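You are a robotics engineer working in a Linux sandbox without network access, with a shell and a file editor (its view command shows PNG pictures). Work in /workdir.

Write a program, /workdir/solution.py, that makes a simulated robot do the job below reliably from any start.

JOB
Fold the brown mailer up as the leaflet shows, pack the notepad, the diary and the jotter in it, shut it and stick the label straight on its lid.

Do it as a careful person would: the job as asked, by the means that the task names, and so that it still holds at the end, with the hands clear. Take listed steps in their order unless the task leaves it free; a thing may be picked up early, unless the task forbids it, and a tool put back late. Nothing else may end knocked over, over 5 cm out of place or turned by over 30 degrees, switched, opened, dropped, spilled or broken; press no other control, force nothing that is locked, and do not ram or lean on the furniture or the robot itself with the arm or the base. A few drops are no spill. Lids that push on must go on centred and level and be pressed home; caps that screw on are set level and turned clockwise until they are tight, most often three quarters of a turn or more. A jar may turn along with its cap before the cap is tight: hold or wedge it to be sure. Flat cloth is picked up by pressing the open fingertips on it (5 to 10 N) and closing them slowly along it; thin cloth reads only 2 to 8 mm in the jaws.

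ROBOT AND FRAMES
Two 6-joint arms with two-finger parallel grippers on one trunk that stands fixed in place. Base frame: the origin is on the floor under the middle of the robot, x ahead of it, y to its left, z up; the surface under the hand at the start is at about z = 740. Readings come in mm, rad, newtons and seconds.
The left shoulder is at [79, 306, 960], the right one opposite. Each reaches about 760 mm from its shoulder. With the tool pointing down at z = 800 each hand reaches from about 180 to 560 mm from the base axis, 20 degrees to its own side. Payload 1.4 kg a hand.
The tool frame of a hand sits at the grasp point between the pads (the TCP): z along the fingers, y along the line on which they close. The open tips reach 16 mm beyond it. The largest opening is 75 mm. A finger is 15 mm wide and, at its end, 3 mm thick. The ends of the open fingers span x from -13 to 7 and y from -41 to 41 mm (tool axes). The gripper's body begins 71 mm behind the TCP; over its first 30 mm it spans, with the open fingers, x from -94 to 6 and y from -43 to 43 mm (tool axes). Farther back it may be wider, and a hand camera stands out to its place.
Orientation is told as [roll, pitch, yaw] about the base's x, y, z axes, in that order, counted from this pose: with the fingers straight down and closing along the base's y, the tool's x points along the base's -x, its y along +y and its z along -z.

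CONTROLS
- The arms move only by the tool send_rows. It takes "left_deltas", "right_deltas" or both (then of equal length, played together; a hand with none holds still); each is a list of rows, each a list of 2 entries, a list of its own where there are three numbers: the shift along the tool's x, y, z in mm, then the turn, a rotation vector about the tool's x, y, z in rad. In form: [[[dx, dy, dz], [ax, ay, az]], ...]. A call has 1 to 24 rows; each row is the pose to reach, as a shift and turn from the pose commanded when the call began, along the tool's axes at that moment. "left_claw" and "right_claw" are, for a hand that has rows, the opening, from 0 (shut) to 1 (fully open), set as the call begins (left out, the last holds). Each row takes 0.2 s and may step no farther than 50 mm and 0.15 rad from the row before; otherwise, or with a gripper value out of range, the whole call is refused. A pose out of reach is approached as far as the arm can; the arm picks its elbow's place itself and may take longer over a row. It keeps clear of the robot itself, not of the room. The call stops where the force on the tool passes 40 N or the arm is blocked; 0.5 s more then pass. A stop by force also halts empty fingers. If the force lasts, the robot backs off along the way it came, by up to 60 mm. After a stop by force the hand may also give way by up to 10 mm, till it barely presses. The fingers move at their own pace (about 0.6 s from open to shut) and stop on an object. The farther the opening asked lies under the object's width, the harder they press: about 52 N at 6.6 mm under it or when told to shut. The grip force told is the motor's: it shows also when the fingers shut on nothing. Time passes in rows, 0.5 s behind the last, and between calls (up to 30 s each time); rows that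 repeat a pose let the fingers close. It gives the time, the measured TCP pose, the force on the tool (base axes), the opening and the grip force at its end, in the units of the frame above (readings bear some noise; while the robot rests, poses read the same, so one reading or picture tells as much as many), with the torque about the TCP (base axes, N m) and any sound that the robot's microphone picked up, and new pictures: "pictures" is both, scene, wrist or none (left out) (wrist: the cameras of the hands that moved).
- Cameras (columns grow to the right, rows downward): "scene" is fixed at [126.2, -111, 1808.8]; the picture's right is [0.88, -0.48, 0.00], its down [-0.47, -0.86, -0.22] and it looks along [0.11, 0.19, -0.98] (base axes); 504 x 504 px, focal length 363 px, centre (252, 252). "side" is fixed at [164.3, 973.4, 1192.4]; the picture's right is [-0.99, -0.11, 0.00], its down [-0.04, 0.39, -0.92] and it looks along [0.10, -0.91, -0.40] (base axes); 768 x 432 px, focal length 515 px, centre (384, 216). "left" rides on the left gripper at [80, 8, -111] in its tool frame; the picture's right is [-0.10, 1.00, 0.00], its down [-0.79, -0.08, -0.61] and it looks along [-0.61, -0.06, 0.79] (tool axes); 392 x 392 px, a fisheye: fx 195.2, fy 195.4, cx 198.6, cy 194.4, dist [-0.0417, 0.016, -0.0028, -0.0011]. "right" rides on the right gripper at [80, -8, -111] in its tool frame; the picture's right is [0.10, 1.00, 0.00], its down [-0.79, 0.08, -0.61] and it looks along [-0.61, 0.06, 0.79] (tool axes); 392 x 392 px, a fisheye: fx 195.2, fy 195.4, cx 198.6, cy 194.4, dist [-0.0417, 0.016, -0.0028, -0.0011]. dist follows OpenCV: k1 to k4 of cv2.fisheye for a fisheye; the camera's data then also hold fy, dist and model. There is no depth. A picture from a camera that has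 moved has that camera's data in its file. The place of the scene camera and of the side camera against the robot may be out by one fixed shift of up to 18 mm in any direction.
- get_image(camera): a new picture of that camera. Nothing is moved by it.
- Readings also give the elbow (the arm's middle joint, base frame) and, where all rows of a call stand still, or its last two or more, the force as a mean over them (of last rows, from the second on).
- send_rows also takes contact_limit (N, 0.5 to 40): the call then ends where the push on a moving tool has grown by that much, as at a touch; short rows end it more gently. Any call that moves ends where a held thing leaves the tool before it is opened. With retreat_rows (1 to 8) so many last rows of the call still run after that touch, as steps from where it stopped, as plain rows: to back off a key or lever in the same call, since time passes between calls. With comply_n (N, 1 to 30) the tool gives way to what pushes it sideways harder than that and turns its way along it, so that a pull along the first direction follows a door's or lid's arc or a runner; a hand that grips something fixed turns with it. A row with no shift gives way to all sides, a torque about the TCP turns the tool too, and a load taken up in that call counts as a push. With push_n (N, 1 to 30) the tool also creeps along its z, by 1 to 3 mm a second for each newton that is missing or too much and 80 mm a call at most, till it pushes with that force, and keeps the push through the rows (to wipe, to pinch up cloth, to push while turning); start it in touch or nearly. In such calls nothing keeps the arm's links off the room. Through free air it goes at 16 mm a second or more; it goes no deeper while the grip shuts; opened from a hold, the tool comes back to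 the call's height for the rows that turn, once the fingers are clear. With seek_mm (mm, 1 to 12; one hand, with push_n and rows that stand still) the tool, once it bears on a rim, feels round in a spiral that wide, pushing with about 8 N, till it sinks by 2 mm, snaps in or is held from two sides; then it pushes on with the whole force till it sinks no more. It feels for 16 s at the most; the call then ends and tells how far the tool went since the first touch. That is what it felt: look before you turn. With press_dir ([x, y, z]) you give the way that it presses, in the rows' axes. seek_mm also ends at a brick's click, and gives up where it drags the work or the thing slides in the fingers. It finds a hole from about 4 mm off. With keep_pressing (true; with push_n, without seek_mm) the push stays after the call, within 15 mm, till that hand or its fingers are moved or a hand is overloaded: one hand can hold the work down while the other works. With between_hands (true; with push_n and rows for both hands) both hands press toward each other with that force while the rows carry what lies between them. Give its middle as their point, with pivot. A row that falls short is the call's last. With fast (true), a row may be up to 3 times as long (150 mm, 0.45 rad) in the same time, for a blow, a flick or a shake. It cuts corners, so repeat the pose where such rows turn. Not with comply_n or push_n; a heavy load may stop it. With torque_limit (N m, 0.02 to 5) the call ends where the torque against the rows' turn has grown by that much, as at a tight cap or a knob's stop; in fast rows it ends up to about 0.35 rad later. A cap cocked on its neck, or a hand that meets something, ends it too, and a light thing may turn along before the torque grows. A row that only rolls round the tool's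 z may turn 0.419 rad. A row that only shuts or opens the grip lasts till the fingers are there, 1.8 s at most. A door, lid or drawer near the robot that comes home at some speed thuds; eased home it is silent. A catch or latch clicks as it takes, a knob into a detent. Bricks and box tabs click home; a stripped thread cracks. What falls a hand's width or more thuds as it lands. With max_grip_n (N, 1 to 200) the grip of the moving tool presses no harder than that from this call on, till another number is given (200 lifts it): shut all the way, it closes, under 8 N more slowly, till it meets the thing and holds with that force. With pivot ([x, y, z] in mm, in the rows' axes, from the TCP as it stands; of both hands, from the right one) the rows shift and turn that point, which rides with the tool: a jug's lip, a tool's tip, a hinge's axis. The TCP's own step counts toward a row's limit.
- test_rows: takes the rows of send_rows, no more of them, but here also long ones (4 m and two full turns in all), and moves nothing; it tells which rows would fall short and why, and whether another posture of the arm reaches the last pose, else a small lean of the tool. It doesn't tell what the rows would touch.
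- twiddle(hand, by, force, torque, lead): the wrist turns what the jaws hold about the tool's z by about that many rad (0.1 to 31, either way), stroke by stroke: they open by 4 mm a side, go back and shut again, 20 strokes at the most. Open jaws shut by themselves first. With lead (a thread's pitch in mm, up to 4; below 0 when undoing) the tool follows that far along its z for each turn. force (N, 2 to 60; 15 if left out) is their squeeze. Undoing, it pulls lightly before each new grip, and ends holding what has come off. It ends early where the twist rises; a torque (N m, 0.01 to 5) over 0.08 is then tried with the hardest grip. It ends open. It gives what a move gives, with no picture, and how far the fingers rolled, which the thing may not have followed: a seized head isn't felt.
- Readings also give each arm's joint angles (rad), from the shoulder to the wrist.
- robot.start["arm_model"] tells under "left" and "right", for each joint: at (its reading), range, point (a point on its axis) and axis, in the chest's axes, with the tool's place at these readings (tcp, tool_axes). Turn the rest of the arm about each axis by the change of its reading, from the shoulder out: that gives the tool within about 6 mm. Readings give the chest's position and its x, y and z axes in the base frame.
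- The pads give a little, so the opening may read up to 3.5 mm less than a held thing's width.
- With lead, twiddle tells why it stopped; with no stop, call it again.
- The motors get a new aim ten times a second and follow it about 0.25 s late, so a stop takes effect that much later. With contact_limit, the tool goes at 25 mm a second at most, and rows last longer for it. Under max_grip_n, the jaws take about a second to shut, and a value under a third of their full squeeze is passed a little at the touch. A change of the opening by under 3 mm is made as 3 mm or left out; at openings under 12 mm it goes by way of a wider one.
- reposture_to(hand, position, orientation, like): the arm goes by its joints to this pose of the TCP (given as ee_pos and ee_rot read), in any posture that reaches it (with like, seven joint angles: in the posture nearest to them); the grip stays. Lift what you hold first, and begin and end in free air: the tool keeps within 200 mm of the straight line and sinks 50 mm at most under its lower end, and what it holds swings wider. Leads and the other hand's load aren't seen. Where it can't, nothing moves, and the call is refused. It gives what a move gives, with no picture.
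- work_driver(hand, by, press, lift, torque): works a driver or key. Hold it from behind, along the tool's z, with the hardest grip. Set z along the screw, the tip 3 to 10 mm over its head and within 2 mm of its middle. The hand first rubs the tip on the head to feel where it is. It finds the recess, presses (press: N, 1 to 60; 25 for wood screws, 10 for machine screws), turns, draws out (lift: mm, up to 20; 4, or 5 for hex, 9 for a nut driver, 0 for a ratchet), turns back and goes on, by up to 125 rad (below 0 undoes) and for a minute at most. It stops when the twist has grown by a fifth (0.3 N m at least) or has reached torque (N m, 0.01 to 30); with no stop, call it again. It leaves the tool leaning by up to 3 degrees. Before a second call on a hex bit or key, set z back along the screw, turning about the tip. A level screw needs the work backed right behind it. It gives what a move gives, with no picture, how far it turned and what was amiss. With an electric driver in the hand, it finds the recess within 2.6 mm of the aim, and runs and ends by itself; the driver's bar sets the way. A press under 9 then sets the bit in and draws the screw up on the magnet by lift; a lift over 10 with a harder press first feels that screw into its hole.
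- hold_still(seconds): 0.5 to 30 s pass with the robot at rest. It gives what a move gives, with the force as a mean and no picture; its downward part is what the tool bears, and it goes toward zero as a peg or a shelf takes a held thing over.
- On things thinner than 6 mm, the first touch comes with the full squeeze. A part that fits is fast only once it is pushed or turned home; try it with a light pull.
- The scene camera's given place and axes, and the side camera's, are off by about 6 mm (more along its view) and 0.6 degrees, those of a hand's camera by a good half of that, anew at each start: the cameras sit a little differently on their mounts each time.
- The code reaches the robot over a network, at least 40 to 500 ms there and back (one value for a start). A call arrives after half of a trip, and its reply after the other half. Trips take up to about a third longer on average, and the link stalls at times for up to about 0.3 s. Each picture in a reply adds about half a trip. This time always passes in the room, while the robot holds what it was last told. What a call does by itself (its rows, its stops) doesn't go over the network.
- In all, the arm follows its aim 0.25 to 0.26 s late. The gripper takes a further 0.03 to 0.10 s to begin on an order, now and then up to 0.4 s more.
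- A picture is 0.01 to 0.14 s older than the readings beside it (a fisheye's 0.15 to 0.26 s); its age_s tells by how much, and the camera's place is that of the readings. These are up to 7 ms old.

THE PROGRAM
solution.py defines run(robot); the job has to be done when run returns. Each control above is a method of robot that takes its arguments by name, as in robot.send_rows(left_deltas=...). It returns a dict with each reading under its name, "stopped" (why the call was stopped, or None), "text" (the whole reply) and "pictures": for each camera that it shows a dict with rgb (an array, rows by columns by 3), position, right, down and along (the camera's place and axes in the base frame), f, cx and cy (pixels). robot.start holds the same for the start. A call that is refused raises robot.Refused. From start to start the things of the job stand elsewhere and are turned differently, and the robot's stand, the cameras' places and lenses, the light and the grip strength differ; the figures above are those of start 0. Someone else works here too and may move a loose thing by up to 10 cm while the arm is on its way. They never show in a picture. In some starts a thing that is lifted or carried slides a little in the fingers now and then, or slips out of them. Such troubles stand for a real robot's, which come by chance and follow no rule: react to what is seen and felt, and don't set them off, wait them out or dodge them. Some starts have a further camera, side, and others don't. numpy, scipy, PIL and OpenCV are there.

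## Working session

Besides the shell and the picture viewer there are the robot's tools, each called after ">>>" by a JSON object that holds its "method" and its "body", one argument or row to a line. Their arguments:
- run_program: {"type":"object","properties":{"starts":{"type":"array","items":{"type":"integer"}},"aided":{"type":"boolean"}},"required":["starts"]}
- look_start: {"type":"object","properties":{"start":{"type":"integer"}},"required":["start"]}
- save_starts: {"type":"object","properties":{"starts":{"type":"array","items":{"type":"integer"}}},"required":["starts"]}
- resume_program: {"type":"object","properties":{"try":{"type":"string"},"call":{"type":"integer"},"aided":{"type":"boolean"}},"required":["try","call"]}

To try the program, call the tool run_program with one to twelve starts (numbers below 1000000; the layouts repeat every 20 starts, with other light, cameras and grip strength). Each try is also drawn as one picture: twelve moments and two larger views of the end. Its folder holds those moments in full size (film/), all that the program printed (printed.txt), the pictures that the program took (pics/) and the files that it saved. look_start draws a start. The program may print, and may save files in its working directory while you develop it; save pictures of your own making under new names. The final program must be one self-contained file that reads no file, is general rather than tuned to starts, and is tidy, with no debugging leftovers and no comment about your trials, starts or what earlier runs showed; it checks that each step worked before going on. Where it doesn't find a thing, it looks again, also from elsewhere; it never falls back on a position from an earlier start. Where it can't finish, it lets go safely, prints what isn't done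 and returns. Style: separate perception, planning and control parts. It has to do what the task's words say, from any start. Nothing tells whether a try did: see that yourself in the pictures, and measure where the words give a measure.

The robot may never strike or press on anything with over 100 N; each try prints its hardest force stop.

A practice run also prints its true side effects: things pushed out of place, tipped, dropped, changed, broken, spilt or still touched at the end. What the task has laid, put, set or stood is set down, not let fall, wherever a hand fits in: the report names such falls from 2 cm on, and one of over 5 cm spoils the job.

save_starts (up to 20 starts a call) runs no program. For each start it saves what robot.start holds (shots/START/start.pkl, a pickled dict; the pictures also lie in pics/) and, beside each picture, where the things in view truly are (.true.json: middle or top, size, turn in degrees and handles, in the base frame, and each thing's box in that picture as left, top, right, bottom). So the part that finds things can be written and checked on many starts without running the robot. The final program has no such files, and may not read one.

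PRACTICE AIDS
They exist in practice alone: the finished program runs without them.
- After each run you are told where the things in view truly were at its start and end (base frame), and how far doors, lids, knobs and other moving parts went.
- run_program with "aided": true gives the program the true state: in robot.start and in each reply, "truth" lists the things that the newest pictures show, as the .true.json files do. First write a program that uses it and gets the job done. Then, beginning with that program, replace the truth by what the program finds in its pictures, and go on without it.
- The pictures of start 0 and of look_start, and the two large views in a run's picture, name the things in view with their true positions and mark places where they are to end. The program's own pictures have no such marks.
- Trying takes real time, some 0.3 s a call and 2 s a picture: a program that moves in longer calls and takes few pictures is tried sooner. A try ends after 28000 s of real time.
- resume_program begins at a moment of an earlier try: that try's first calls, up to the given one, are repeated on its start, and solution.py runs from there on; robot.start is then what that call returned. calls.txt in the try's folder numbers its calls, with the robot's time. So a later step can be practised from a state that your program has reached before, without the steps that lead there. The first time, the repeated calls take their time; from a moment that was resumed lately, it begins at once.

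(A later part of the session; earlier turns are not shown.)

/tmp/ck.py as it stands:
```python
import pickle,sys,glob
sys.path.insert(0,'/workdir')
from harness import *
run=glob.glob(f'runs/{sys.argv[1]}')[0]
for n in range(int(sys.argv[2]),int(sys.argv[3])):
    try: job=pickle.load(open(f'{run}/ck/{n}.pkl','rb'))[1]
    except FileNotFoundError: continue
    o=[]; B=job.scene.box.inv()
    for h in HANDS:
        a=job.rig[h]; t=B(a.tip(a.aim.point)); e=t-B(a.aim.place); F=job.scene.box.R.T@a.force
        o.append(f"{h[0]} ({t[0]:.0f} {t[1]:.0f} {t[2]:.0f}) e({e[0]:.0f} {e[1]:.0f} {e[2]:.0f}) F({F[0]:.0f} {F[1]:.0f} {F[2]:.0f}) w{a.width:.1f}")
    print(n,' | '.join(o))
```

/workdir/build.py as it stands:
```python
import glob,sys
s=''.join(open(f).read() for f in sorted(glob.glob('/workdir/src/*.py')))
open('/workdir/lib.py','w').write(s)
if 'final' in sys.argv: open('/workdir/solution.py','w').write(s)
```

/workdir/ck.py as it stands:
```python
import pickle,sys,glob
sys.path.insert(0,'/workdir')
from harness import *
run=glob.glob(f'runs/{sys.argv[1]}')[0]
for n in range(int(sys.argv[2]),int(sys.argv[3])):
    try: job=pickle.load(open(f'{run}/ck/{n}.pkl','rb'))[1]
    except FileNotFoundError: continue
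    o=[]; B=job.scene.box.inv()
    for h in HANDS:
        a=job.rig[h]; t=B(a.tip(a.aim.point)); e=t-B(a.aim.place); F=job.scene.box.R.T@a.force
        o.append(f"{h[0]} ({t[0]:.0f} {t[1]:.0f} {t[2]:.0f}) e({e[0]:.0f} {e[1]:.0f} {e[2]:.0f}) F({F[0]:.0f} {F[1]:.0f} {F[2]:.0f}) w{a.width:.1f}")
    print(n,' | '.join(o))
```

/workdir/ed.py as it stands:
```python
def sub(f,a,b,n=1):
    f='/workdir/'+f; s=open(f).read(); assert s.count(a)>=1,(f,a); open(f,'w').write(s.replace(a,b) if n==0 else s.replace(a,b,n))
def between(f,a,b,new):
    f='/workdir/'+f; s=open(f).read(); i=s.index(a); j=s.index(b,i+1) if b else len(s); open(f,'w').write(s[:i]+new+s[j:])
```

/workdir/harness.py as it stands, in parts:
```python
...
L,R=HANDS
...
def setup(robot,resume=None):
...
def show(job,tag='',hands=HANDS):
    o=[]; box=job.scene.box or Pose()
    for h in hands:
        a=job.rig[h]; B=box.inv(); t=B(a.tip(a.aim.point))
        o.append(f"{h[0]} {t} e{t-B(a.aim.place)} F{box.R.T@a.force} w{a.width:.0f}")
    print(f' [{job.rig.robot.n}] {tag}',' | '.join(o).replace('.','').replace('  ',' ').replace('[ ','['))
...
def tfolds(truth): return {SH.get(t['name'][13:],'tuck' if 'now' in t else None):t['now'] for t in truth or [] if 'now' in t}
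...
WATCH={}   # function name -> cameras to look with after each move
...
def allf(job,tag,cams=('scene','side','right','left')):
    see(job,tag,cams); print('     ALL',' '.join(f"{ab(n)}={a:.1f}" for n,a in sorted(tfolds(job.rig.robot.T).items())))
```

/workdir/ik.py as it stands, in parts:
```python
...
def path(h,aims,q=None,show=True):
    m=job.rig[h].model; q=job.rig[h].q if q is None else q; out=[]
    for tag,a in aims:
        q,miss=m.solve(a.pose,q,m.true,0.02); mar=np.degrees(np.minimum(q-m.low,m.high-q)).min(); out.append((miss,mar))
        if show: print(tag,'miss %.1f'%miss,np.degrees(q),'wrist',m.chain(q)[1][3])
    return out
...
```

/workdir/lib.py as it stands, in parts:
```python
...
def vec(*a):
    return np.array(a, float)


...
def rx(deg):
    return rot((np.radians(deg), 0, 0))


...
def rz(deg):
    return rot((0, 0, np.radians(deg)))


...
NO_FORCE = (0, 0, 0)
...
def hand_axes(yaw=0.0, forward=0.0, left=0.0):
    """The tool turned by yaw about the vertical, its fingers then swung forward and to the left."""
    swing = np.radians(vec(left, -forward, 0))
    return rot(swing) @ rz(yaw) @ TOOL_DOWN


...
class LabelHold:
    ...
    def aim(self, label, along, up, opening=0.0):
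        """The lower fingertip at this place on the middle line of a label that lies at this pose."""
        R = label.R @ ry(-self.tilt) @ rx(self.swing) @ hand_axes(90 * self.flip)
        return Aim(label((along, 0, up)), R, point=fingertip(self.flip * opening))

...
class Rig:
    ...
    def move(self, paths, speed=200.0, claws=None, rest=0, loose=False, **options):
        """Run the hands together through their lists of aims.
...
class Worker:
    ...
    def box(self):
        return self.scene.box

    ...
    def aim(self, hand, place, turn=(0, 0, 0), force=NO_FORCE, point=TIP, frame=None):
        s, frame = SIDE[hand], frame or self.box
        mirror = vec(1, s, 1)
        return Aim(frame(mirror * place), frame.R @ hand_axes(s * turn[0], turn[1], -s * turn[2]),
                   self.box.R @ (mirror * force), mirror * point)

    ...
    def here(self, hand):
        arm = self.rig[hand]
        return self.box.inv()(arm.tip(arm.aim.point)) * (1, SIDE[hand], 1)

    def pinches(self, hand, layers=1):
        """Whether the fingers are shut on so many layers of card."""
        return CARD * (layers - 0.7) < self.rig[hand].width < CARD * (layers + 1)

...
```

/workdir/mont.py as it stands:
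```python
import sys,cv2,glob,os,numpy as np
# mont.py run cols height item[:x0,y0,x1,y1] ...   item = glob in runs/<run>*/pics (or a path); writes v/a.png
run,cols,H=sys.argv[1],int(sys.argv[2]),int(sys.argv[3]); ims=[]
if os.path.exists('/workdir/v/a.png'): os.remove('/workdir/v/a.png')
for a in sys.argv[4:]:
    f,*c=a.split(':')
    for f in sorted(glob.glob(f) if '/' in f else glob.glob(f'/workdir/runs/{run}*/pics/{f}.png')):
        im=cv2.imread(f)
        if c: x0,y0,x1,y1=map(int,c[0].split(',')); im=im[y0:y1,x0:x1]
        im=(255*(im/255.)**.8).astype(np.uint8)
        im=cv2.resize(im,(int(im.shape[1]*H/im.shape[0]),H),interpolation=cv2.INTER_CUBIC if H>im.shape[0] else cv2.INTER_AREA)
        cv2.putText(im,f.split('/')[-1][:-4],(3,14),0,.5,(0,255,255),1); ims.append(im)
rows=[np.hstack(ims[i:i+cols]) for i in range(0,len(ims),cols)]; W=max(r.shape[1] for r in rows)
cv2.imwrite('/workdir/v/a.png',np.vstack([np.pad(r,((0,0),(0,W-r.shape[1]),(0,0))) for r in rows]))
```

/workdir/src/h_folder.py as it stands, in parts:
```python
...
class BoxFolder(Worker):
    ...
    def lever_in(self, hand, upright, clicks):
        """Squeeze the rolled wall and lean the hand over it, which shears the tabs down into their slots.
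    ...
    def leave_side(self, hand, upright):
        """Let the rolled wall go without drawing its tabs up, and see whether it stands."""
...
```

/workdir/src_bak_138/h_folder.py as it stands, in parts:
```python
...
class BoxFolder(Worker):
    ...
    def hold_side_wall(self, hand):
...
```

View /workdir/v/a.png

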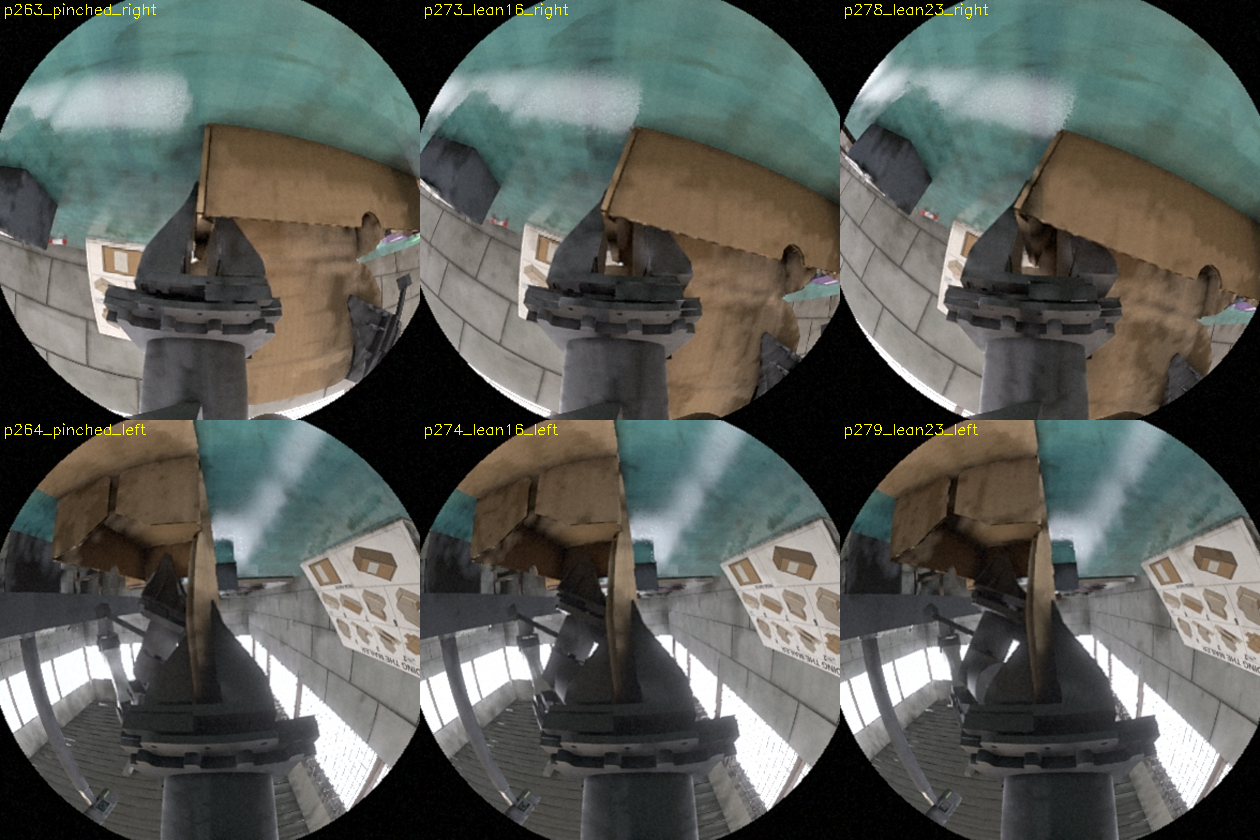

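```bash
cd /workdir && for s in 80 90 91 92 93 95 98 99 103 106 87; do f=runs/157_start$s/log.txt; n=$(grep -n "lever_in" $f | head -2 | sed 's/.*\[\([0-9]*\)\].*/\1/' | tr '\n' ' '); echo "== $s $n $(grep 'loc beside_flap' $f | head -1 | cut -c1-70)"; for k in $n; do python3 ck.py 157_start$s $((k-2)) $((k+1)) | cut -c1-110; break; done; done
```

```text
== 80 242 267    [235] loc beside_flap (382,124,7) back=89  THINKS Lw=16 
240 l (56 81 102) e(-9 5 -8) F(2 -1 19) w2.2 | r (-14 -106 22) e(-6 -1 0) F(-1 -1 3) w8.5
241 l (56 81 101) e(-9 5 -8) F(2 -2 20) w2.2 | r (-17 -105 20) e(-4 1 -2) F(5 2 14) w8.5
242 l (55 81 101) e(-10 6 -8) F(2 -1 20) w2.2 | r (-19 -106 19) e(-6 0 -4) F(-6 -13 17) w15.3
== 90 241 266    [233] loc beside_flap (383,11,9) back=86  THINKS Lw=16 
239 l (56 82 102) e(0 7 -7) F(2 -0 17) w2.1 | r (-15 -104 21) e(-7 1 -1) F(-1 -1 4) w8.5
240 l (56 81 102) e(0 6 -7) F(1 -1 16) w2.1 | r (-19 -103 18) e(-4 2 -3) F(5 2 12) w8.5
241 l (56 82 102) e(0 7 -7) F(2 1 18) w2.1 | r (-21 -103 17) e(-6 1 -5) F(-4 -12 18) w14.6
== 91 247 272    [239] loc beside_flap (384,9,6)    
245 l (57 80 102) e(-4 5 -8) F(1 1 17) w2.0 | r (-13 -105 22) e(-5 0 0) F(-1 -1 5) w8.2
246 l (57 80 102) e(-4 5 -8) F(2 -0 16) w2.0 | r (-14 -105 21) e(-2 -0 -1) F(4 1 15) w8.2
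247 l (57 80 101) e(-4 6 -8) F(0 1 17) w2.0 | r (-15 -107 20) e(-2 -2 -2) F(-4 -12 18) w14.9
== 92 263 288    [256] loc beside_flap (382,8,6) back=89  THINKS Lw=15 
261 l (55 80 102) e(-10 5 -7) F(4 1 15) w2.2 | r (-13 -105 23) e(-5 -0 1) F(-1 -1 5) w8.5
262 l (55 80 102) e(-11 5 -7) F(4 1 16) w2.2 | r (-16 -104 21) e(-3 1 -2) F(5 2 14) w8.5
263 l (55 80 102) e(-10 5 -7) F(5 2 17) w2.2 | r (-17 -106 19) e(-4 -1 -3) F(-4 -10 17) w15.3
== 93 225 250    [217] loc beside_flap (386,83,9)   THINKS Lw=9 
223 l (56 79 102) e(-3 7 -7) F(4 1 20) w2.2 | r (-11 -105 21) e(-3 0 -1) F(-4 -1 2) w8.6
224 l (56 79 102) e(-3 7 -7) F(4 1 20) w2.2 | r (-13 -106 20) e(-2 -1 -2) F(4 1 16) w8.6
225 l (56 80 102) e(-3 7 -7) F(3 1 20) w2.2 | r (-13 -107 19) e(-2 -3 -3) F(-6 -12 18) w15.8
== 95 222 247    [215] loc beside_flap (396,70,4)   THINKS Rt=0 
220 l (56 81 101) e(-6 5 -8) F(0 -2 19) w2.1 | r (-12 -105 22) e(-4 0 0) F(-2 -1 5) w8.5
221 l (56 81 101) e(-6 5 -8) F(1 -2 19) w2.1 | r (-14 -105 21) e(-2 -1 -1) F(4 2 14) w8.5
222 l (56 82 101) e(-6 6 -8) F(0 -1 20) w2.1 | r (-15 -107 20) e(-3 -2 -2) F(-6 -13 18) w16.0
== 98 250 275    [242] loc beside_flap (386,26,5)    
248 l (56 80 102) e(-7 6 -7) F(2 1 16) w2.2 | r (-13 -106 21) e(-5 -1 -1) F(-1 -2 5) w8.5
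249 l (56 80 102) e(-7 6 -7) F(3 1 17) w2.2 | r (-15 -107 20) e(-2 -1 -1) F(3 1 13) w8.5
250 l (56 80 102) e(-7 6 -7) F(2 2 18) w2.2 | r (-16 -108 19) e(-3 -2 -3) F(-5 -12 18) w15.5
== 99 214 240    [206] loc beside_flap (390,98,7)    
212 l (55 83 103) e(-3 6 -6) F(4 -0 21) w2.2 | r (-13 -103 22) e(-5 2 0) F(-2 -1 2) w8.6
213 l (55 83 103) e(-3 6 -6) F(4 0 20) w2.2 | r (-16 -104 20) e(-3 -0 -3) F(3 2 14) w8.6
214 l (55 83 103) e(-3 6 -6) F(3 1 21) w2.1 | r (-17 -105 18) e(-4 -2 -4) F(-6 -12 18) w15.9
== 103 213 238    [206] loc beside_flap (386,76,7)   THINKS Lw=12 
211 l (54 80 101) e(-8 3 -8) F(4 -2 19) w2.0 | r (-13 -107 21) e(-5 -2 -1) F(1 0 3) w8.4
212 l (54 80 101) e(-8 3 -8) F(4 -2 18) w2.0 | r (-16 -106 19) e(-3 0 -3) F(4 2 14) w8.4
213 l (53 80 101) e(-8 4 -8) F(2 0 19) w2.0 | r (-18 -107 17) e(-5 -0 -4) F(-7 -13 18) w15.2
== 106 229 254    [221] loc beside_flap (387,156,7) back=90   
227 l (56 79 104) e(-7 4 -6) F(3 0 19) w2.1 | r (-12 -104 22) e(-4 1 -0) F(-2 -2 1) w8.5
228 l (56 79 103) e(-7 4 -6) F(3 0 18) w2.1 | r (-14 -105 21) e(-2 -1 -1) F(4 3 16) w8.5
229 l (56 80 103) e(-7 4 -6) F(3 1 19) w2.1 | r (-15 -106 20) e(-2 -2 -2) F(-7 -14 17) w15.9
== 87 239 264    [231] loc beside_flap (386,74,8)    
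237 l (55 80 101) e(-7 6 -9) F(1 -1 19) w2.2 | r (-12 -105 21) e(-4 0 -1) F(-2 -1 3) w8.4
238 l (55 80 101) e(-7 6 -9) F(2 -1 19) w2.2 | r (-13 -106 21) e(-1 -2 -1) F(3 1 14) w8.4
239 l (55 80 101) e(-7 6 -9) F(2 -1 18) w2.2 | r (-14 -109 20) e(-2 -4 -1) F(-5 -13 18) w15.8
```

```bash
cd /workdir && cat > solution.py <<'EOF'
import sys; sys.path.insert(0,'/workdir')
from harness import *
@guard
def run(robot):
    job=setup(robot,('157_start97',260))
    w=job(BoxFolder); rig=job.rig; hand=R
    for z,u,pitch in ((28,-4,30),(34,-4,30),(26,-4,20)):
        upright=(0,pitch,0)
        rig.grip(hand, 16)
        rig.move({hand: w.aim(hand, (u, 105, z), upright)}, rest=1)
        rig.grip(hand, 0, 4, max_grip_n=200); show(job,'pinch'); print(rig.robot.last['right_gripper_force'])
        grip = w.here(hand)
        for lean in (0,-16,-23):
            rig.move({hand: w.aim(hand, grip, (*upright[:2], lean), (0, 0, -16))}, rest=2); show(job,f'lean{lean}')
            allf(job,f'lean{-lean}',('scene','right'))
            if 'click' in rig.robot.last['text'] or tfolds(rig.robot.T).get('right top',0)>78: return
        rig.move({hand: w.aim(hand, grip, upright, (0, 0, -5))}, rest=2); show(job,'back'); allf(job,'back',('scene','right'))
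EOF
```

```text
(no output)
```

>>> {"method": "resume_program", "body": {
  "try": "157_start97",
  "call": 260,
  "aided": true
}}

```text
start 97: the program ran to its end; ended at 445 s after 45 calls; force stops 0; side effects: order box lid is still touched; order box left dust is still touched; order box right side is still touched; order box right inner is still touched; picture: runs/159_start97/film.png
truly, at the start (base frame, mm): brown mailer middle [413.0, 83.0, 741.0], turned -108.0 degrees; notepad middle [314.0, 399.0, 748.0], turned 102.0 degrees; brown mailer inside top [416.0, 82.0, 743.0], turned -108.0 degrees; diary middle [488.0, 427.0, 748.0], turned 89.0 degrees; jotter middle [627.0, 350.0, 748.0], turned -63.0 degrees; label middle [421.0, -219.0, 815.0], turned -97.0 degrees; brown mailer left front ear middle [370.0, 235.0, 741.0], turned to -0.0 degrees (shut 90.0, open 0.0); label feeder middle [459.0, -223.0, 777.0], turned -97.0 degrees; brown mailer left wall top middle [465.0, 245.0, 741.0], turned to 0.0 degrees (shut 90.0, open 0.0); brown mailer left inner wall middle [474.0, 275.0, 741.0], turned to 0.0 degrees (shut 90.0, open 0.0); brown mailer left outer wall middle [455.0, 214.0, 741.0], turned to 0.0 degrees (shut 90.0, open 0.0); brown mailer front wall middle [329.0, 110.0, 741.0], turned to 0.0 degrees (shut 90.0, open 0.0); brown mailer right inner wall middle [351.0, -108.0, 741.0], turned to 0.0 degrees (shut 90.0, open 0.0); brown mailer left back ear middle [535.0, 182.0, 741.0], turned to 0.0 degrees (shut 90.0, open 0.0); brown mailer right wall top middle [361.0, -78.0, 741.0], turned to 0.0 degrees (shut 90.0, open 0.0); brown mailer right front ear middle [290.0, -15.0, 741.0], turned to -0.0 degrees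 (shut 90.0, open 0.0)
truly, at the end (base frame, mm): brown mailer middle [396.0, 160.0, 741.0], turned -87.0 degrees; notepad middle [312.0, 429.0, 748.0], turned 103.0 degrees; brown mailer inside top [400.0, 161.0, 743.0], turned -87.0 degrees; diary middle [488.0, 427.0, 748.0], turned 89.0 degrees; jotter middle [471.0, 565.0, 748.0], turned -63.0 degrees; label middle [421.0, -219.0, 815.0], turned -97.0 degrees; brown mailer right inner wall middle [401.0, 59.0, 774.0], turned to 120.6 degrees (shut 90.0, open 0.0); brown mailer right outer wall middle [402.0, 52.0, 771.0], turned to 90.4 degrees (shut 90.0, open 0.0); brown mailer right front ear middle [369.0, 54.0, 769.0], turned to 89.9 degrees (shut 90.0, open 0.0); brown mailer right wall top middle [401.0, 56.0, 801.0], turned to 58.9 degrees (shut 90.0, open 0.0); brown mailer left lid wing middle [449.0, 282.0, 858.0], turned to 4.7 degrees (shut 90.0, open 0.0); brown mailer lid middle [457.0, 164.0, 857.0], turned to 1.2 degrees (shut 90.0, open 0.0); brown mailer left back ear middle [424.0, 267.0, 770.0], turned to 89.1 degrees (shut 90.0, open 0.0); brown mailer right lid wing middle [464.0, 45.0, 858.0], turned to -1.5 degrees (shut 90.0, open 0.0); brown mailer front wall middle [338.0, 157.0, 770.0], turned to 90.9 degrees (shut 90.0, open 0.0); brown mailer tuck flap middle [458.0, 164.0, 940.0], turned to 0.0 degrees (shut 90.0, open 0.0)
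truly, parts that move: brown mailer left front ear turns from 90 (shut) to 0 (open) degrees: -0 at the start, -0 to 88.8 on the way, 88.8 at the end; brown mailer left wall top turns from 90 (shut) to 0 (open) degrees: 0 at the start, 0 to 0 on the way, 0 at the end; brown mailer left inner wall turns from 90 (shut) to 0 (open) degrees: 0 at the start, 0 to 0 on the way, 0 at the end; brown mailer left outer wall turns from 90 (shut) to 0 (open) degrees: 0 at the start, 0 to 0 on the way, 0 at the end; brown mailer front wall turns from 90 (shut) to 0 (open) degrees: 0 at the start, 0 to 91.1 on the way, 90.9 at the end; brown mailer right inner wall turns from 90 (shut) to 0 (open) degrees: 0 at the start, 0 to 120.7 on the way, 120.6 at the end; brown mailer left back ear turns from 90 (shut) to 0 (open) degrees: 0 at the start, 0 to 89.2 on the way, 89.1 at the end; brown mailer right wall top turns from 90 (shut) to 0 (open) degrees: 0 at the start, 0 to 75.3 on the way, 58.9 at the end
```

```bash
cd /workdir && cat runs/159_start97/log.txt | cut -c1-200
```

```text
resumed at 260 off 0.5
 [263] pinch l [56 79 102] e[-9 5 -7] F[3 1 19] w2 | r [-9 -107  26] e[-5 -2 -2] F[-3 -2 -0] w8
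54.2
 [264] lean0 l [56 78 102] e[-9 5 -7] F[3 -0 19] w2 | r [-14 -106  22] e[-4 1 -4] F[4 4 14] w8
  [266] lean0 (391,151,3) Ri=116 Ro=90 Rt=64   
     ALL front=91.0 Lbe=89.2 Lw=3.1 lid=-2.0 Rfe=89.7 Ri=115.8 Ro=90.2 Rt=64.0 Rw=-1.5 tuck=0.0
 [267] lean-16 l [56 79 102] e[-9 5 -7] F[2 -0 19] w2 | r [-15 -106  21] e[-5 0 -5] F[-2 -7 15] w15
  [269] lean16 (390,151,2)    
     ALL back=91.5 front=91.1 Lbe=89.2 Lfe=88.8 Lw=3.7 lid=-2.0 Rfe=90.0 Ri=114.1 Ro=90.5 Rt=65.8 Rw=-1.5 tuck=0.0
 [270] lean-23 l [56 79 102] e[-9 5 -7] F[3 2 20] w2 | r [-17 -106  20] e[-8 0 -6] F[-1 -6 16] w20
  [272] lean23 (389,152,2)  ERR(2,-2,2)  
     ALL back=91.5 front=91.1 Lbe=89.2 Lfe=88.8 Lw=4.6 lid=-1.9 Ri=113.9 Ro=90.5 Rt=65.9 Rw=-1.5 tuck=0.0
 [273] back l [55 79 102] e[-9 5 -7] F[3 1 20] w2 | r [-15 -105  23] e[-6 2 -3] F[2 6 4] w8
  [275] back (389,152,2) Ri=121 Rt=59 ERR(3,-2,2)  
     ALL back=91.4 front=91.0 Lbe=89.2 Lfe=88.8 Lw=4.6 lid=-1.9 Rfe=89.9 Ri=120.7 Ro=90.5 Rt=58.8 Rw=-1.5 tuck=0.0
 [278] pinch l [55 78 102] e[-10  5 -7] F[3 -1 19] w2 | r [-8 -105  33] e[-4 -0 -1] F[0 1 1] w9
21.5
 [279] lean0 l [55 78 102] e[-9 5 -7] F[3 -1 19] w2 | r [-12 -105  28] e[-4 1 -4] F[3 3 15] w9
  [281] lean0 (389,151,2)  ERR(2,-1,1)  
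     ALL back=91.5 front=91.0 Lbe=89.1 Lw=3.6 lid=-1.9 Rfe=90.0 Ri=118.8 Ro=90.4 Rt=60.8 Rw=-1.5 tuck=0.0
 [282] lean-16 l [55 79 102] e[-9 5 -7] F[3 1 19] w2 | r [-12 -105  27] e[-4 0 -6] F[-4 -9 15] w14
  [284] lean16 (389,151,2)  ERR(2,-1,1)  
     ALL back=91.5 front=91.0 Lbe=89.1 Lfe=88.8 Lw=3.7 lid=-1.9 Rfe=90.0 Ri=117.6 Ro=90.5 Rt=62.1 Rw=-1.5 tuck=0.0
 [285] lean-23 l [55 79 102] e[-9 5 -7] F[2 1 20] w2 | r [-12 -106  26] e[-5 -0 -6] F[-5 -11 16] w18
  [287] lean23 (389,151,2)  ERR(3,-2,2)  
     ALL back=91.5 front=91.0 Lbe=89.1 Lfe=88.8 Lw=4.2 lid=-2.0 Ri=117.2 Ro=90.5 Rt=62.5 Rw=-1.5 tuck=0.0
 [288] back l [55 78 102] e[-10  5 -7] F[2 1 20] w2 | r [-11 -105  29] e[-3 0 -4] F[3 6 3] w8
  [290] back (389,152,2) Ri=121 Rt=59 ERR(3,-2,2)  
     ALL back=91.5 front=91.0 Lbe=89.1 Lfe=88.8 Lw=4.2 lid=-2.0 Rfe=89.9 Ri=120.7 Ro=90.5 Rt=58.8 Rw=-1.5 tuck=0.0
 [293] pinch l [57 78 102] e[-8 5 -7] F[4 -0 18] w2 | r [-10 -106  26] e[-6 -1 -0] F[-5 -2 2] w8
54.1
 [294] lean0 l [57 78 102] e[-8 5 -7] F[2 -0 20] w2 | r [-13 -104  23] e[-4 1 -3] F[4 4 14] w8
  [296] lean0 (390,151,3)    
     ALL front=90.9 Lbe=89.1 Lw=3.3 lid=-0.2 Rfe=89.8 Ri=118.4 Ro=90.4 Rt=61.3 Rw=-1.5 tuck=0.0
 [297] lean-16 l [60 85 102] e[-5 11 -8] F[5 2 20] w2 | r [-10 -99 22] e[0 6 -3] F[-7 -12 15] w14
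  [299] lean16 (391,157,3) Ri=105 Rt=75 ERR(-0,-7,0)  
     ALL back=89.5 front=91.0 Lbe=89.1 Lfe=88.8 Lw=5.5 lid=-1.6 Rfe=90.0 Ri=105.3 Ro=90.5 Rt=75.0 Rw=-1.5 tuck=0.0
 [300] lean-23 l [60 85 102] e[-4 12 -8] F[4 2 19] w2 | r [-11 -99 23] e[-1 7 -3] F[-8 -14 15] w18
  [302] lean23 (390,158,3)  ERR(1,-8,1)  
     ALL back=88.4 front=91.0 Lbe=89.1 Lfe=88.8 Lw=6.5 lid=-0.3 Ri=105.0 Ro=90.5 Rt=75.3 Rw=-1.5 tuck=0.0
 [303] back l [58 85 102] e[-6 11 -8] F[4 3 18] w2 | r [-10 -99 26] e[-0 7 -0] F[5 9 4] w8
  [305] back (390,158,3) Ri=121 Rt=59 ERR(1,-8,1)  
     ALL back=88.2 front=90.9 Lbe=89.1 Lw=4.7 lid=1.2 Rfe=89.9 Ri=120.6 Ro=90.4 Rt=58.9 Rw=-1.5 tuck=0.0
END
```

```bash
cd /workdir && grep -n "def hand_axes" -A12 src/b_arm.py; python3 mont.py 158_start97 3 400 p262_pinched_side:180,120,380,300 p272_lean16_side:180,120,380,300 p277_lean23_side:180,120,380,300 p263_pinched_right:110,110,280,290 p273_lean16_right:110,110,280,290 p278_lean23_right:110,110,280,290
```

```text
120:def hand_axes(yaw=0.0, forward=0.0, left=0.0):
121-    """The tool turned by yaw about the vertical, its fingers then swung forward and to the left."""
122-    swing = np.radians(vec(left, -forward, 0))
123-    return rot(swing) @ rz(yaw) @ TOOL_DOWN
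124-
125-
126-def fingertip(opening):
127-    """The tip of the finger on the tool's +y side (-y for a negative opening)."""
128-    return TIP + (0, opening / 2, 0)
129-
130-
131-class Aim:
132-    """Where a point of the tool shall be, how the tool is turned, and what force it shall exert there."""
```

View /workdir/v/a.png

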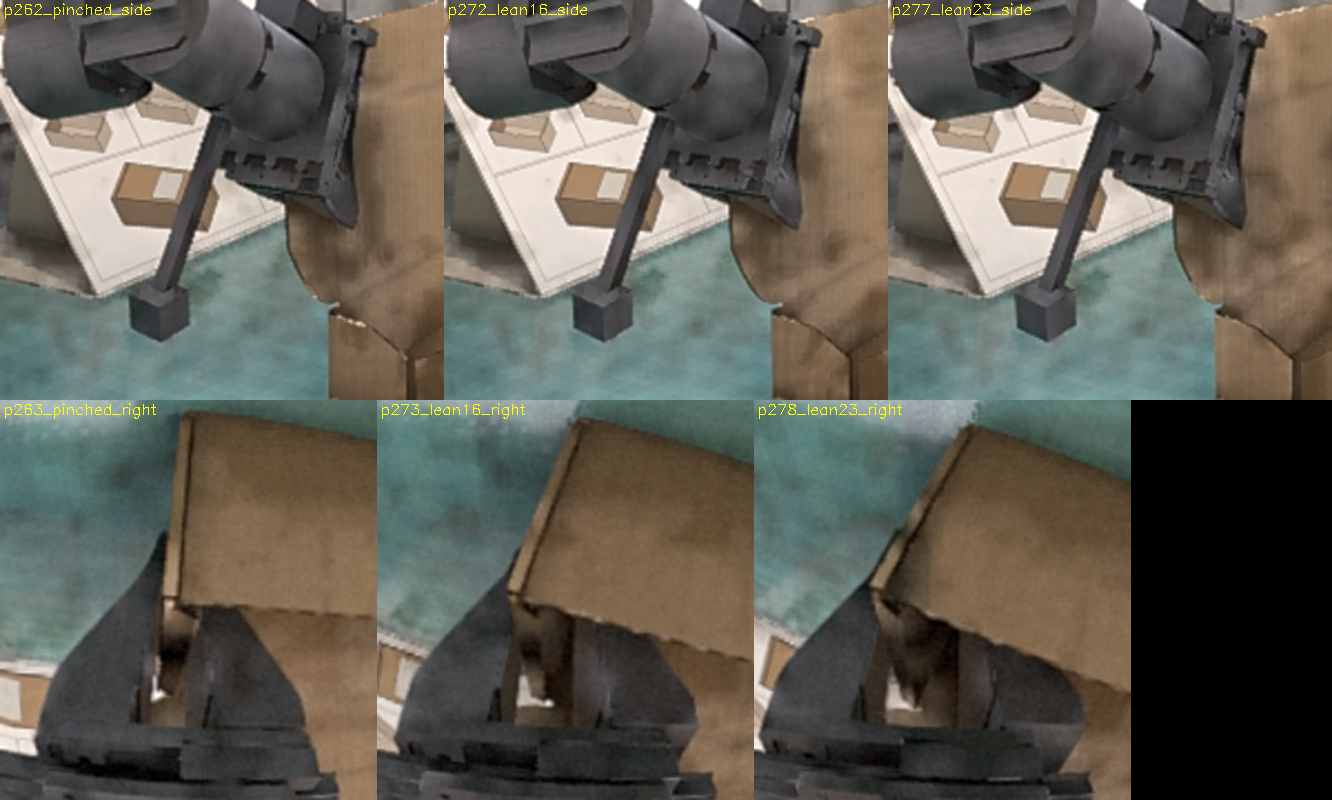

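```bash
cd /workdir && cat > solution.py <<'EOF'
import sys; sys.path.insert(0,'/workdir')
from harness import *
@guard
def run(robot):
    job=setup(robot,('157_start97',260))
    w=job(BoxFolder); rig=job.rig; hand=R
    def rt():
        rig.robot.T=[]; rig.robot.get_image(camera='right'); f=tfolds(rig.robot.T); return f.get('right top')
    for pure,z,pitch,yaw in ((0,22,30,0),(1,22,30,0),(1,22,30,5),(1,22,30,-5),(1,30,30,0),(0,22,24,0),(1,22,24,0),(1,30,24,0)):
        def aim(place,lean,F=NO_FORCE):
            if not pure: return w.aim(hand,place,(0,pitch,lean),F)
            a=w.aim(hand,place,(0,pitch,0),F); a.R=w.box.R@rx(lean)@rz(yaw)@w.box.R.T@a.R; return a
        rig.grip(hand, 14)
        rig.move({hand: aim((-8, 105, z),0)}, rest=1)
        rig.grip(hand, 0, 6, max_grip_n=200); g=rig.robot.last['right_gripper_force']
        grip = w.here(hand); out=[]
        for lean in (0,-14):
            rig.move({hand: aim(grip, lean, (0, 0, -16))}, rest=2); out.append((rt(),rig[hand].width,w.here(hand).round().tolist()))
        print(pure,z,pitch,yaw,g,out)
        if out[-1][0]>78: return
        rig.move({hand: aim(grip, 0, (0, 0, -5))}, rest=1)
EOF
python3 - <<'EOF'
import sys; sys.path.insert(0,'/workdir')
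from lib import *
print(hand_axes(0,0,-16).round(2)); print((rx(-16)@hand_axes()).round(2))
EOF
```

```text
[[-1.    0.    0.  ]
 [ 0.    0.96 -0.28]
 [ 0.   -0.28 -0.96]]
[[-1.    0.    0.  ]
 [ 0.    0.96 -0.28]
 [ 0.   -0.28 -0.96]]
```

>>> {"method": "resume_program", "body": {
  "try": "157_start97",
  "call": 260,
  "aided": true
}}

```text
start 97: the program ran to its end; ended at 488 s after 65 calls; force stops 0; side effects: order box lid is still touched; order box left dust is still touched; order box right side is still touched; order box right inner is still touched; picture: runs/160_start97/film.png
truly, at the start (base frame, mm): brown mailer middle [413.0, 83.0, 741.0], turned -108.0 degrees; notepad middle [314.0, 399.0, 748.0], turned 102.0 degrees; brown mailer inside top [416.0, 82.0, 743.0], turned -108.0 degrees; diary middle [488.0, 427.0, 748.0], turned 89.0 degrees; jotter middle [627.0, 350.0, 748.0], turned -63.0 degrees; label middle [421.0, -219.0, 815.0], turned -97.0 degrees; brown mailer left front ear middle [370.0, 235.0, 741.0], turned to -0.0 degrees (shut 90.0, open 0.0); label feeder middle [459.0, -223.0, 777.0], turned -97.0 degrees; brown mailer left wall top middle [465.0, 245.0, 741.0], turned to 0.0 degrees (shut 90.0, open 0.0); brown mailer left inner wall middle [474.0, 275.0, 741.0], turned to 0.0 degrees (shut 90.0, open 0.0); brown mailer left outer wall middle [455.0, 214.0, 741.0], turned to 0.0 degrees (shut 90.0, open 0.0); brown mailer front wall middle [329.0, 110.0, 741.0], turned to 0.0 degrees (shut 90.0, open 0.0); brown mailer right inner wall middle [351.0, -108.0, 741.0], turned to 0.0 degrees (shut 90.0, open 0.0); brown mailer left back ear middle [535.0, 182.0, 741.0], turned to 0.0 degrees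 (shut 90.0, open 0.0); brown mailer right wall top middle [361.0, -78.0, 741.0], turned to 0.0 degrees (shut 90.0, open 0.0); brown mailer right front ear middle [290.0, -15.0, 741.0], turned to -0.0 degrees (shut 90.0, open 0.0)
truly, at the end (base frame, mm): brown mailer middle [396.0, 153.0, 741.0], turned -86.0 degrees; notepad middle [312.0, 429.0, 748.0], turned 103.0 degrees; brown mailer inside top [400.0, 153.0, 743.0], turned -86.0 degrees; diary middle [488.0, 427.0, 748.0], turned 89.0 degrees; jotter middle [471.0, 565.0, 748.0], turned -63.0 degrees; label middle [421.0, -219.0, 815.0], turned -97.0 degrees; brown mailer right front ear middle [370.0, 46.0, 769.0], turned to 89.9 degrees (shut 90.0, open 0.0); brown mailer right inner wall middle [402.0, 51.0, 774.0], turned to 120.2 degrees (shut 90.0, open 0.0); brown mailer right outer wall middle [402.0, 45.0, 771.0], turned to 90.4 degrees (shut 90.0, open 0.0); brown mailer left lid wing middle [446.0, 274.0, 858.0], turned to 2.8 degrees (shut 90.0, open 0.0); brown mailer right wall top middle [402.0, 48.0, 801.0], turned to 59.3 degrees (shut 90.0, open 0.0); brown mailer lid middle [454.0, 156.0, 857.0], turned to -2.5 degrees (shut 90.0, open 0.0); brown mailer left back ear middle [421.0, 260.0, 769.0], turned to 89.1 degrees (shut 90.0, open 0.0); brown mailer right lid wing middle [462.0, 38.0, 858.0], turned to -1.4 degrees (shut 90.0, open 0.0); brown mailer front wall middle [337.0, 149.0, 770.0], turned to 91.0 degrees (shut 90.0, open 0.0); brown mailer tuck flap middle [455.0, 157.0, 940.0], turned to 0.0 degrees (shut 90.0, open 0.0)
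truly, parts that move: brown mailer left front ear turns from 90 (shut) to 0 (open) degrees: -0 at the start, -0 to 88.8 on the way, 88.7 at the end; brown mailer left wall top turns from 90 (shut) to 0 (open) degrees: 0 at the start, 0 to 0 on the way, 0 at the end; brown mailer left inner wall turns from 90 (shut) to 0 (open) degrees: 0 at the start, 0 to 0 on the way, 0 at the end; brown mailer left outer wall turns from 90 (shut) to 0 (open) degrees: 0 at the start, 0 to 0 on the way, 0 at the end; brown mailer front wall turns from 90 (shut) to 0 (open) degrees: 0 at the start, 0 to 91.1 on the way, 91 at the end; brown mailer right inner wall turns from 90 (shut) to 0 (open) degrees: 0 at the start, 0 to 120.4 on the way, 120.2 at the end; brown mailer left back ear turns from 90 (shut) to 0 (open) degrees: 0 at the start, 0 to 89.2 on the way, 89.1 at the end; brown mailer right wall top turns from 90 (shut) to 0 (open) degrees: 0 at the start, 0 to 68.3 on the way, 59.3 at the end
```

```bash
cd /workdir && cat runs/160_start97/log.txt | cut -c1-200
```

```text
resumed at 260 off 0.5
0 22 30 0 32.7 [(66.9, 8.8, [-18.0, 106.0, 16.0]), (68.1, 15.4, [-21.0, 106.0, 14.0])]
1 22 30 0 54.1 [(62.4, 8.4, [-16.0, 105.0, 15.0]), (65.0, 14.0, [-16.0, 106.0, 14.0])]
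1 22 30 5 53.7 [(63.2, 8.8, [-16.0, 107.0, 10.0]), (65.4, 13.6, [-16.0, 108.0, 9.0])]
1 22 30 -5 54.3 [(61.5, 8.4, [-21.0, 106.0, 12.0]), (64.6, 16.4, [-25.0, 105.0, 11.0])]
   [293] : right hand out of reach, approached as far as the arm can: row 1 (row 1: the arm can't take that pose from this posture; short by 0.0 mm and 0.052 rad)
1 30 30 0 54.1 [(61.9, 8.8, [-16.0, 105.0, 22.0]), (65.7, 12.2, [-16.0, 106.0, 21.0])]
0 22 24 0 53.8 [(62.4, 8.8, [-18.0, 105.0, 17.0]), (64.9, 13.3, [-18.0, 106.0, 15.0])]
1 22 24 0 53.6 [(61.9, 8.8, [-17.0, 106.0, 17.0]), (64.3, 13.3, [-18.0, 106.0, 16.0])]
1 30 24 0 54.4 [(60.4, 8.4, [-18.0, 105.0, 23.0]), (63.3, 12.6, [-18.0, 106.0, 22.0])]
END
```

```bash
cd /workdir && cat > solution.py <<'EOF'
import sys; sys.path.insert(0,'/workdir')
from harness import *
@guard
def run(robot):
    job=setup(robot,('157_start97',260))
    w=job(BoxFolder); rig=job.rig; hand=R
    def rt():
        rig.robot.T=[]; rig.robot.get_image(camera='right'); f=tfolds(rig.robot.T); return [f.get('right '+k) for k in ('outer','top','inner')]
    pitch=30
    def aim(place,lean,F=NO_FORCE): return w.aim(hand,place,(0,pitch,lean),F)
    for top in (12,22):
        rig.move({hand: aim((-8, 105, 26),top)}, claws={hand:22}, rest=1); print('open',rt(),rig[hand].width,w.here(hand))
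        rig.grip(hand, 0, 6, max_grip_n=200); print('shut',rt(),rig[hand].width,w.here(hand))
        grip = w.here(hand)
        for lean in (top,top/2,0,-8,-16):
            rig.move({hand: aim(grip, lean, (0, 0, -16))}, rest=2); r=rt(); print(lean,r,rig[hand].width,w.here(hand))
            if r[1]>79 and r[2]>90: return
EOF
```

```text
(no output)
```

>>> {"method": "resume_program", "body": {
  "try": "157_start97",
  "call": 260,
  "aided": true
}}

```text
start 97: the program ran to its end; ended at 421 s after 22 calls; force stops 0; side effects: order box lid is still touched; order box left dust is still touched; order box right side is still touched; order box right inner is still touched; picture: runs/161_start97/film.png
truly, at the start (base frame, mm): brown mailer middle [413.0, 83.0, 741.0], turned -108.0 degrees; notepad middle [314.0, 399.0, 748.0], turned 102.0 degrees; brown mailer inside top [416.0, 82.0, 743.0], turned -108.0 degrees; diary middle [488.0, 427.0, 748.0], turned 89.0 degrees; jotter middle [627.0, 350.0, 748.0], turned -63.0 degrees; label middle [421.0, -219.0, 815.0], turned -97.0 degrees; brown mailer left front ear middle [370.0, 235.0, 741.0], turned to -0.0 degrees (shut 90.0, open 0.0); label feeder middle [459.0, -223.0, 777.0], turned -97.0 degrees; brown mailer left wall top middle [465.0, 245.0, 741.0], turned to 0.0 degrees (shut 90.0, open 0.0); brown mailer left inner wall middle [474.0, 275.0, 741.0], turned to 0.0 degrees (shut 90.0, open 0.0); brown mailer left outer wall middle [455.0, 214.0, 741.0], turned to 0.0 degrees (shut 90.0, open 0.0); brown mailer front wall middle [329.0, 110.0, 741.0], turned to 0.0 degrees (shut 90.0, open 0.0); brown mailer right inner wall middle [351.0, -108.0, 741.0], turned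 to 0.0 degrees (shut 90.0, open 0.0); brown mailer left back ear middle [535.0, 182.0, 741.0], turned to 0.0 degrees (shut 90.0, open 0.0); brown mailer right wall top middle [361.0, -78.0, 741.0], turned to 0.0 degrees (shut 90.0, open 0.0); brown mailer right front ear middle [290.0, -15.0, 741.0], turned to -0.0 degrees (shut 90.0, open 0.0)
truly, at the end (base frame, mm): brown mailer middle [385.0, 142.0, 741.0], turned -82.0 degrees; notepad middle [312.0, 429.0, 748.0], turned 103.0 degrees; brown mailer inside top [389.0, 143.0, 743.0], turned -82.0 degrees; diary middle [488.0, 427.0, 748.0], turned 89.0 degrees; jotter middle [471.0, 565.0, 748.0], turned -63.0 degrees; label middle [421.0, -219.0, 815.0], turned -97.0 degrees; brown mailer right front ear middle [368.0, 34.0, 769.0], turned to 89.5 degrees (shut 90.0, open 0.0); brown mailer right outer wall middle [400.0, 35.0, 771.0], turned to 89.4 degrees (shut 90.0, open 0.0); brown mailer right inner wall middle [399.0, 42.0, 772.0], turned to 94.4 degrees (shut 90.0, open 0.0); brown mailer left lid wing middle [433.0, 268.0, 858.0], turned to -1.0 degrees (shut 90.0, open 0.0); brown mailer right wall top middle [400.0, 38.0, 800.0], turned to 85.2 degrees (shut 90.0, open 0.0); brown mailer lid middle [449.0, 151.0, 857.0], turned to -5.9 degrees (shut 90.0, open 0.0); brown mailer left back ear middle [403.0, 251.0, 769.0], turned to 89.1 degrees (shut 90.0, open 0.0); brown mailer front wall middle [327.0, 134.0, 770.0], turned to 91.1 degrees (shut 90.0, open 0.0); brown mailer tuck flap middle [457.0, 152.0, 939.0], turned to 0.0 degrees (shut 90.0, open 0.0); brown mailer right lid wing middle [466.0, 34.0, 858.0], turned to -1.5 degrees (shut 90.0, open 0.0)
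truly, parts that move: brown mailer left front ear turns from 90 (shut) to 0 (open) degrees: -0 at the start, -0 to 88.8 on the way, 88.8 at the end; brown mailer left wall top turns from 90 (shut) to 0 (open) degrees: 0 at the start, 0 to 0 on the way, 0 at the end; brown mailer left inner wall turns from 90 (shut) to 0 (open) degrees: 0 at the start, 0 to 0 on the way, 0 at the end; brown mailer left outer wall turns from 90 (shut) to 0 (open) degrees: 0 at the start, 0 to 0 on the way, 0 at the end; brown mailer front wall turns from 90 (shut) to 0 (open) degrees: 0 at the start, 0 to 91.2 on the way, 91.1 at the end; brown mailer right inner wall turns from 90 (shut) to 0 (open) degrees: 0 at the start, 0 to 111.7 on the way, 94.4 at the end; brown mailer left back ear turns from 90 (shut) to 0 (open) degrees: 0 at the start, 0 to 89.2 on the way, 89.1 at the end; brown mailer right wall top turns from 90 (shut) to 0 (open) degrees: 0 at the start, 0 to 85.2 on the way, 85.2 at the end
```

```bash
cd /workdir && cat runs/161_start97/log.txt | cut -c1-200
```

```text
resumed at 260 off 0.5
open [88.8, 62.1, 101.4] 22.8 [-12. 102.  22.]
shut [89.6, 65.7, 108.1] 14.0 [-12. 106.  23.]
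12 [89.6, 66.2, 107.9] 14.0 [-17. 110.  16.]
6.0 [89.9, 70.5, 109.6] 9.1 [-15. 111.  17.]
0 [90.4, 71.0, 109.1] 8.4 [-15. 110.  17.]
-8 [90.5, 76.1, 104.1] 10.8 [-19. 107.  18.]
-16 [90.5, 78.8, 101.6] 16.8 [-22. 108.  16.]
open [89.7, 74.7, 104.4] 24.5 [-16. 105.  14.]
shut [89.6, 76.5, 102.6] 21.0 [-16. 111.  14.]
22 [89.5, 78.3, 100.8] 21.3 [-21. 115.   7.]
   [281] : heard: click, click
11.0 [89.4, 85.2, 94.4] 10.8 [-19. 118.   6.]
END
```

```bash
cd /workdir && cat > /tmp/e.py <<'EOF'
import sys; sys.path.insert(0,'/workdir')
from ed import *
between('src/h_folder.py','    def lever_in(','    def leave_side(','''    def lever_in(self, hand, upright, clicks):
        """Squeeze the rolled wall and lean the hand over it, which shears the tabs down into their slots.

        Where the pads slip on the card, a lean from the other side adds the wedging of the wall's top edge.
        Tells whether the wall was in the fingers.
        """
        rig = self.rig

        def leaning(lean, place=(-8, 105, 22), force=NO_FORCE):
            return self.aim(hand, place - vec(0, 0.2, 0) * max(lean, 0), (*upright[:2], lean), force)

        rig.move({hand: leaning(0)}, claws={hand: 0}, rest=5, max_grip_n=200)
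        if not self.pinches(hand, 3):
            return False
        grip = self.here(hand)
        rig.move({hand: leaning(0, grip, (0, 0, -16))}, rest=2)
        for lean in (-16, -23, *(22, 11, 0, -16) * 2):
            if rig.clicks >= clicks:
                break
            if lean == 22:
                rig.move({hand: leaning(lean, grip + (0, 0, 6))}, claws={hand: 23}, rest=1)
                rig.grip(hand, 0, 5)
            rig.move({hand: leaning(lean, grip, (0, 0, -16))}, rest=2)
        return True

''')
EOF
python3 /tmp/e.py; python3 build.py; cat > solution.py <<'EOF'
import sys; sys.path.insert(0,'/workdir')
from harness import *
@guard
def run(robot):
    job=setup(robot,('157_start97',260))
    w=job(BoxFolder); rig=job.rig; hand=R
    WATCH['lever_in']=('right',)
    c=rig.clicks+2
    print(w.lever_in(hand,(0,30,0),c), rig.clicks-c)
    w.hold_side_wall(hand); show(job); allf(job,'end')
EOF
```

```text
(no output)
```

>>> {"method": "resume_program", "body": {
  "try": "157_start97",
  "call": 260,
  "aided": true
}}

```text
start 97: the program ran to its end; ended at 436 s after 36 calls; force stops 0; side effects: order box lid is still touched; order box left dust is still touched; order box right side is still touched; order box right inner is still touched; picture: runs/162_start97/film.png
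truly, at the start (base frame, mm): brown mailer middle [413.0, 83.0, 741.0], turned -108.0 degrees; notepad middle [314.0, 399.0, 748.0], turned 102.0 degrees; brown mailer inside top [416.0, 82.0, 743.0], turned -108.0 degrees; diary middle [488.0, 427.0, 748.0], turned 89.0 degrees; jotter middle [627.0, 350.0, 748.0], turned -63.0 degrees; label middle [421.0, -219.0, 815.0], turned -97.0 degrees; brown mailer left front ear middle [370.0, 235.0, 741.0], turned to -0.0 degrees (shut 90.0, open 0.0); label feeder middle [459.0, -223.0, 777.0], turned -97.0 degrees; brown mailer left wall top middle [465.0, 245.0, 741.0], turned to 0.0 degrees (shut 90.0, open 0.0); brown mailer left inner wall middle [474.0, 275.0, 741.0], turned to 0.0 degrees (shut 90.0, open 0.0); brown mailer left outer wall middle [455.0, 214.0, 741.0], turned to 0.0 degrees (shut 90.0, open 0.0); brown mailer front wall middle [329.0, 110.0, 741.0], turned to 0.0 degrees (shut 90.0, open 0.0); brown mailer right inner wall middle [351.0, -108.0, 741.0], turned to 0.0 degrees (shut 90.0, open 0.0); brown mailer left back ear middle [535.0, 182.0, 741.0], turned to 0.0 degrees (shut 90.0, open 0.0); brown mailer right wall top middle [361.0, -78.0, 741.0], turned to 0.0 degrees (shut 90.0, open 0.0); brown mailer right front ear middle [290.0, -15.0, 741.0], turned to -0.0 degrees (shut 90.0, open 0.0)
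truly, at the end (base frame, mm): brown mailer middle [371.0, 144.0, 746.0], turned -86.0 degrees; notepad middle [312.0, 429.0, 748.0], turned 103.0 degrees; diary middle [488.0, 427.0, 748.0], turned 89.0 degrees; jotter middle [471.0, 565.0, 748.0], turned -63.0 degrees; label middle [421.0, -219.0, 815.0], turned -97.0 degrees; brown mailer right inner wall middle [380.0, 43.0, 776.0], turned to 97.3 degrees (shut 90.0, open 0.0); brown mailer right outer wall middle [380.0, 36.0, 775.0], turned to 90.4 degrees (shut 90.0, open 0.0); brown mailer right wall top middle [382.0, 40.0, 804.0], turned to 83.2 degrees (shut 90.0, open 0.0); brown mailer left lid wing middle [431.0, 267.0, 858.0], turned to 2.9 degrees (shut 90.0, open 0.0); brown mailer right front ear middle [348.0, 37.0, 776.0], turned to 89.9 degrees (shut 90.0, open 0.0); brown mailer lid middle [440.0, 149.0, 857.0], turned to -1.9 degrees (shut 90.0, open 0.0); brown mailer left back ear middle [398.0, 252.0, 771.0], turned to 89.1 degrees (shut 90.0, open 0.0); brown mailer right lid wing middle [450.0, 31.0, 858.0], turned to -1.4 degrees (shut 90.0, open 0.0); brown mailer back wall middle [432.0, 148.0, 771.0], turned to 89.4 degrees (shut 90.0, open 0.0); brown mailer front wall middle [314.0, 140.0, 779.0], turned to 91.0 degrees (shut 90.0, open 0.0); brown mailer tuck flap middle [450.0, 150.0, 939.0], turned to 0.0 degrees (shut 90.0, open 0.0)
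truly, parts that move: brown mailer left front ear turns from 90 (shut) to 0 (open) degrees: -0 at the start, -0 to 88.8 on the way, 88.8 at the end; brown mailer left wall top turns from 90 (shut) to 0 (open) degrees: 0 at the start, 0 to 0 on the way, 0 at the end; brown mailer left inner wall turns from 90 (shut) to 0 (open) degrees: 0 at the start, 0 to 0 on the way, 0 at the end; brown mailer left outer wall turns from 90 (shut) to 0 (open) degrees: 0 at the start, 0 to 0 on the way, 0 at the end; brown mailer front wall turns from 90 (shut) to 0 (open) degrees: 0 at the start, 0 to 91.2 on the way, 91 at the end; brown mailer right inner wall turns from 90 (shut) to 0 (open) degrees: 0 at the start, 0 to 112.2 on the way, 97.3 at the end; brown mailer left back ear turns from 90 (shut) to 0 (open) degrees: 0 at the start, 0 to 89.2 on the way, 89.1 at the end; brown mailer right wall top turns from 90 (shut) to 0 (open) degrees: 0 at the start, 0 to 83.9 on the way, 83.2 at the end
```

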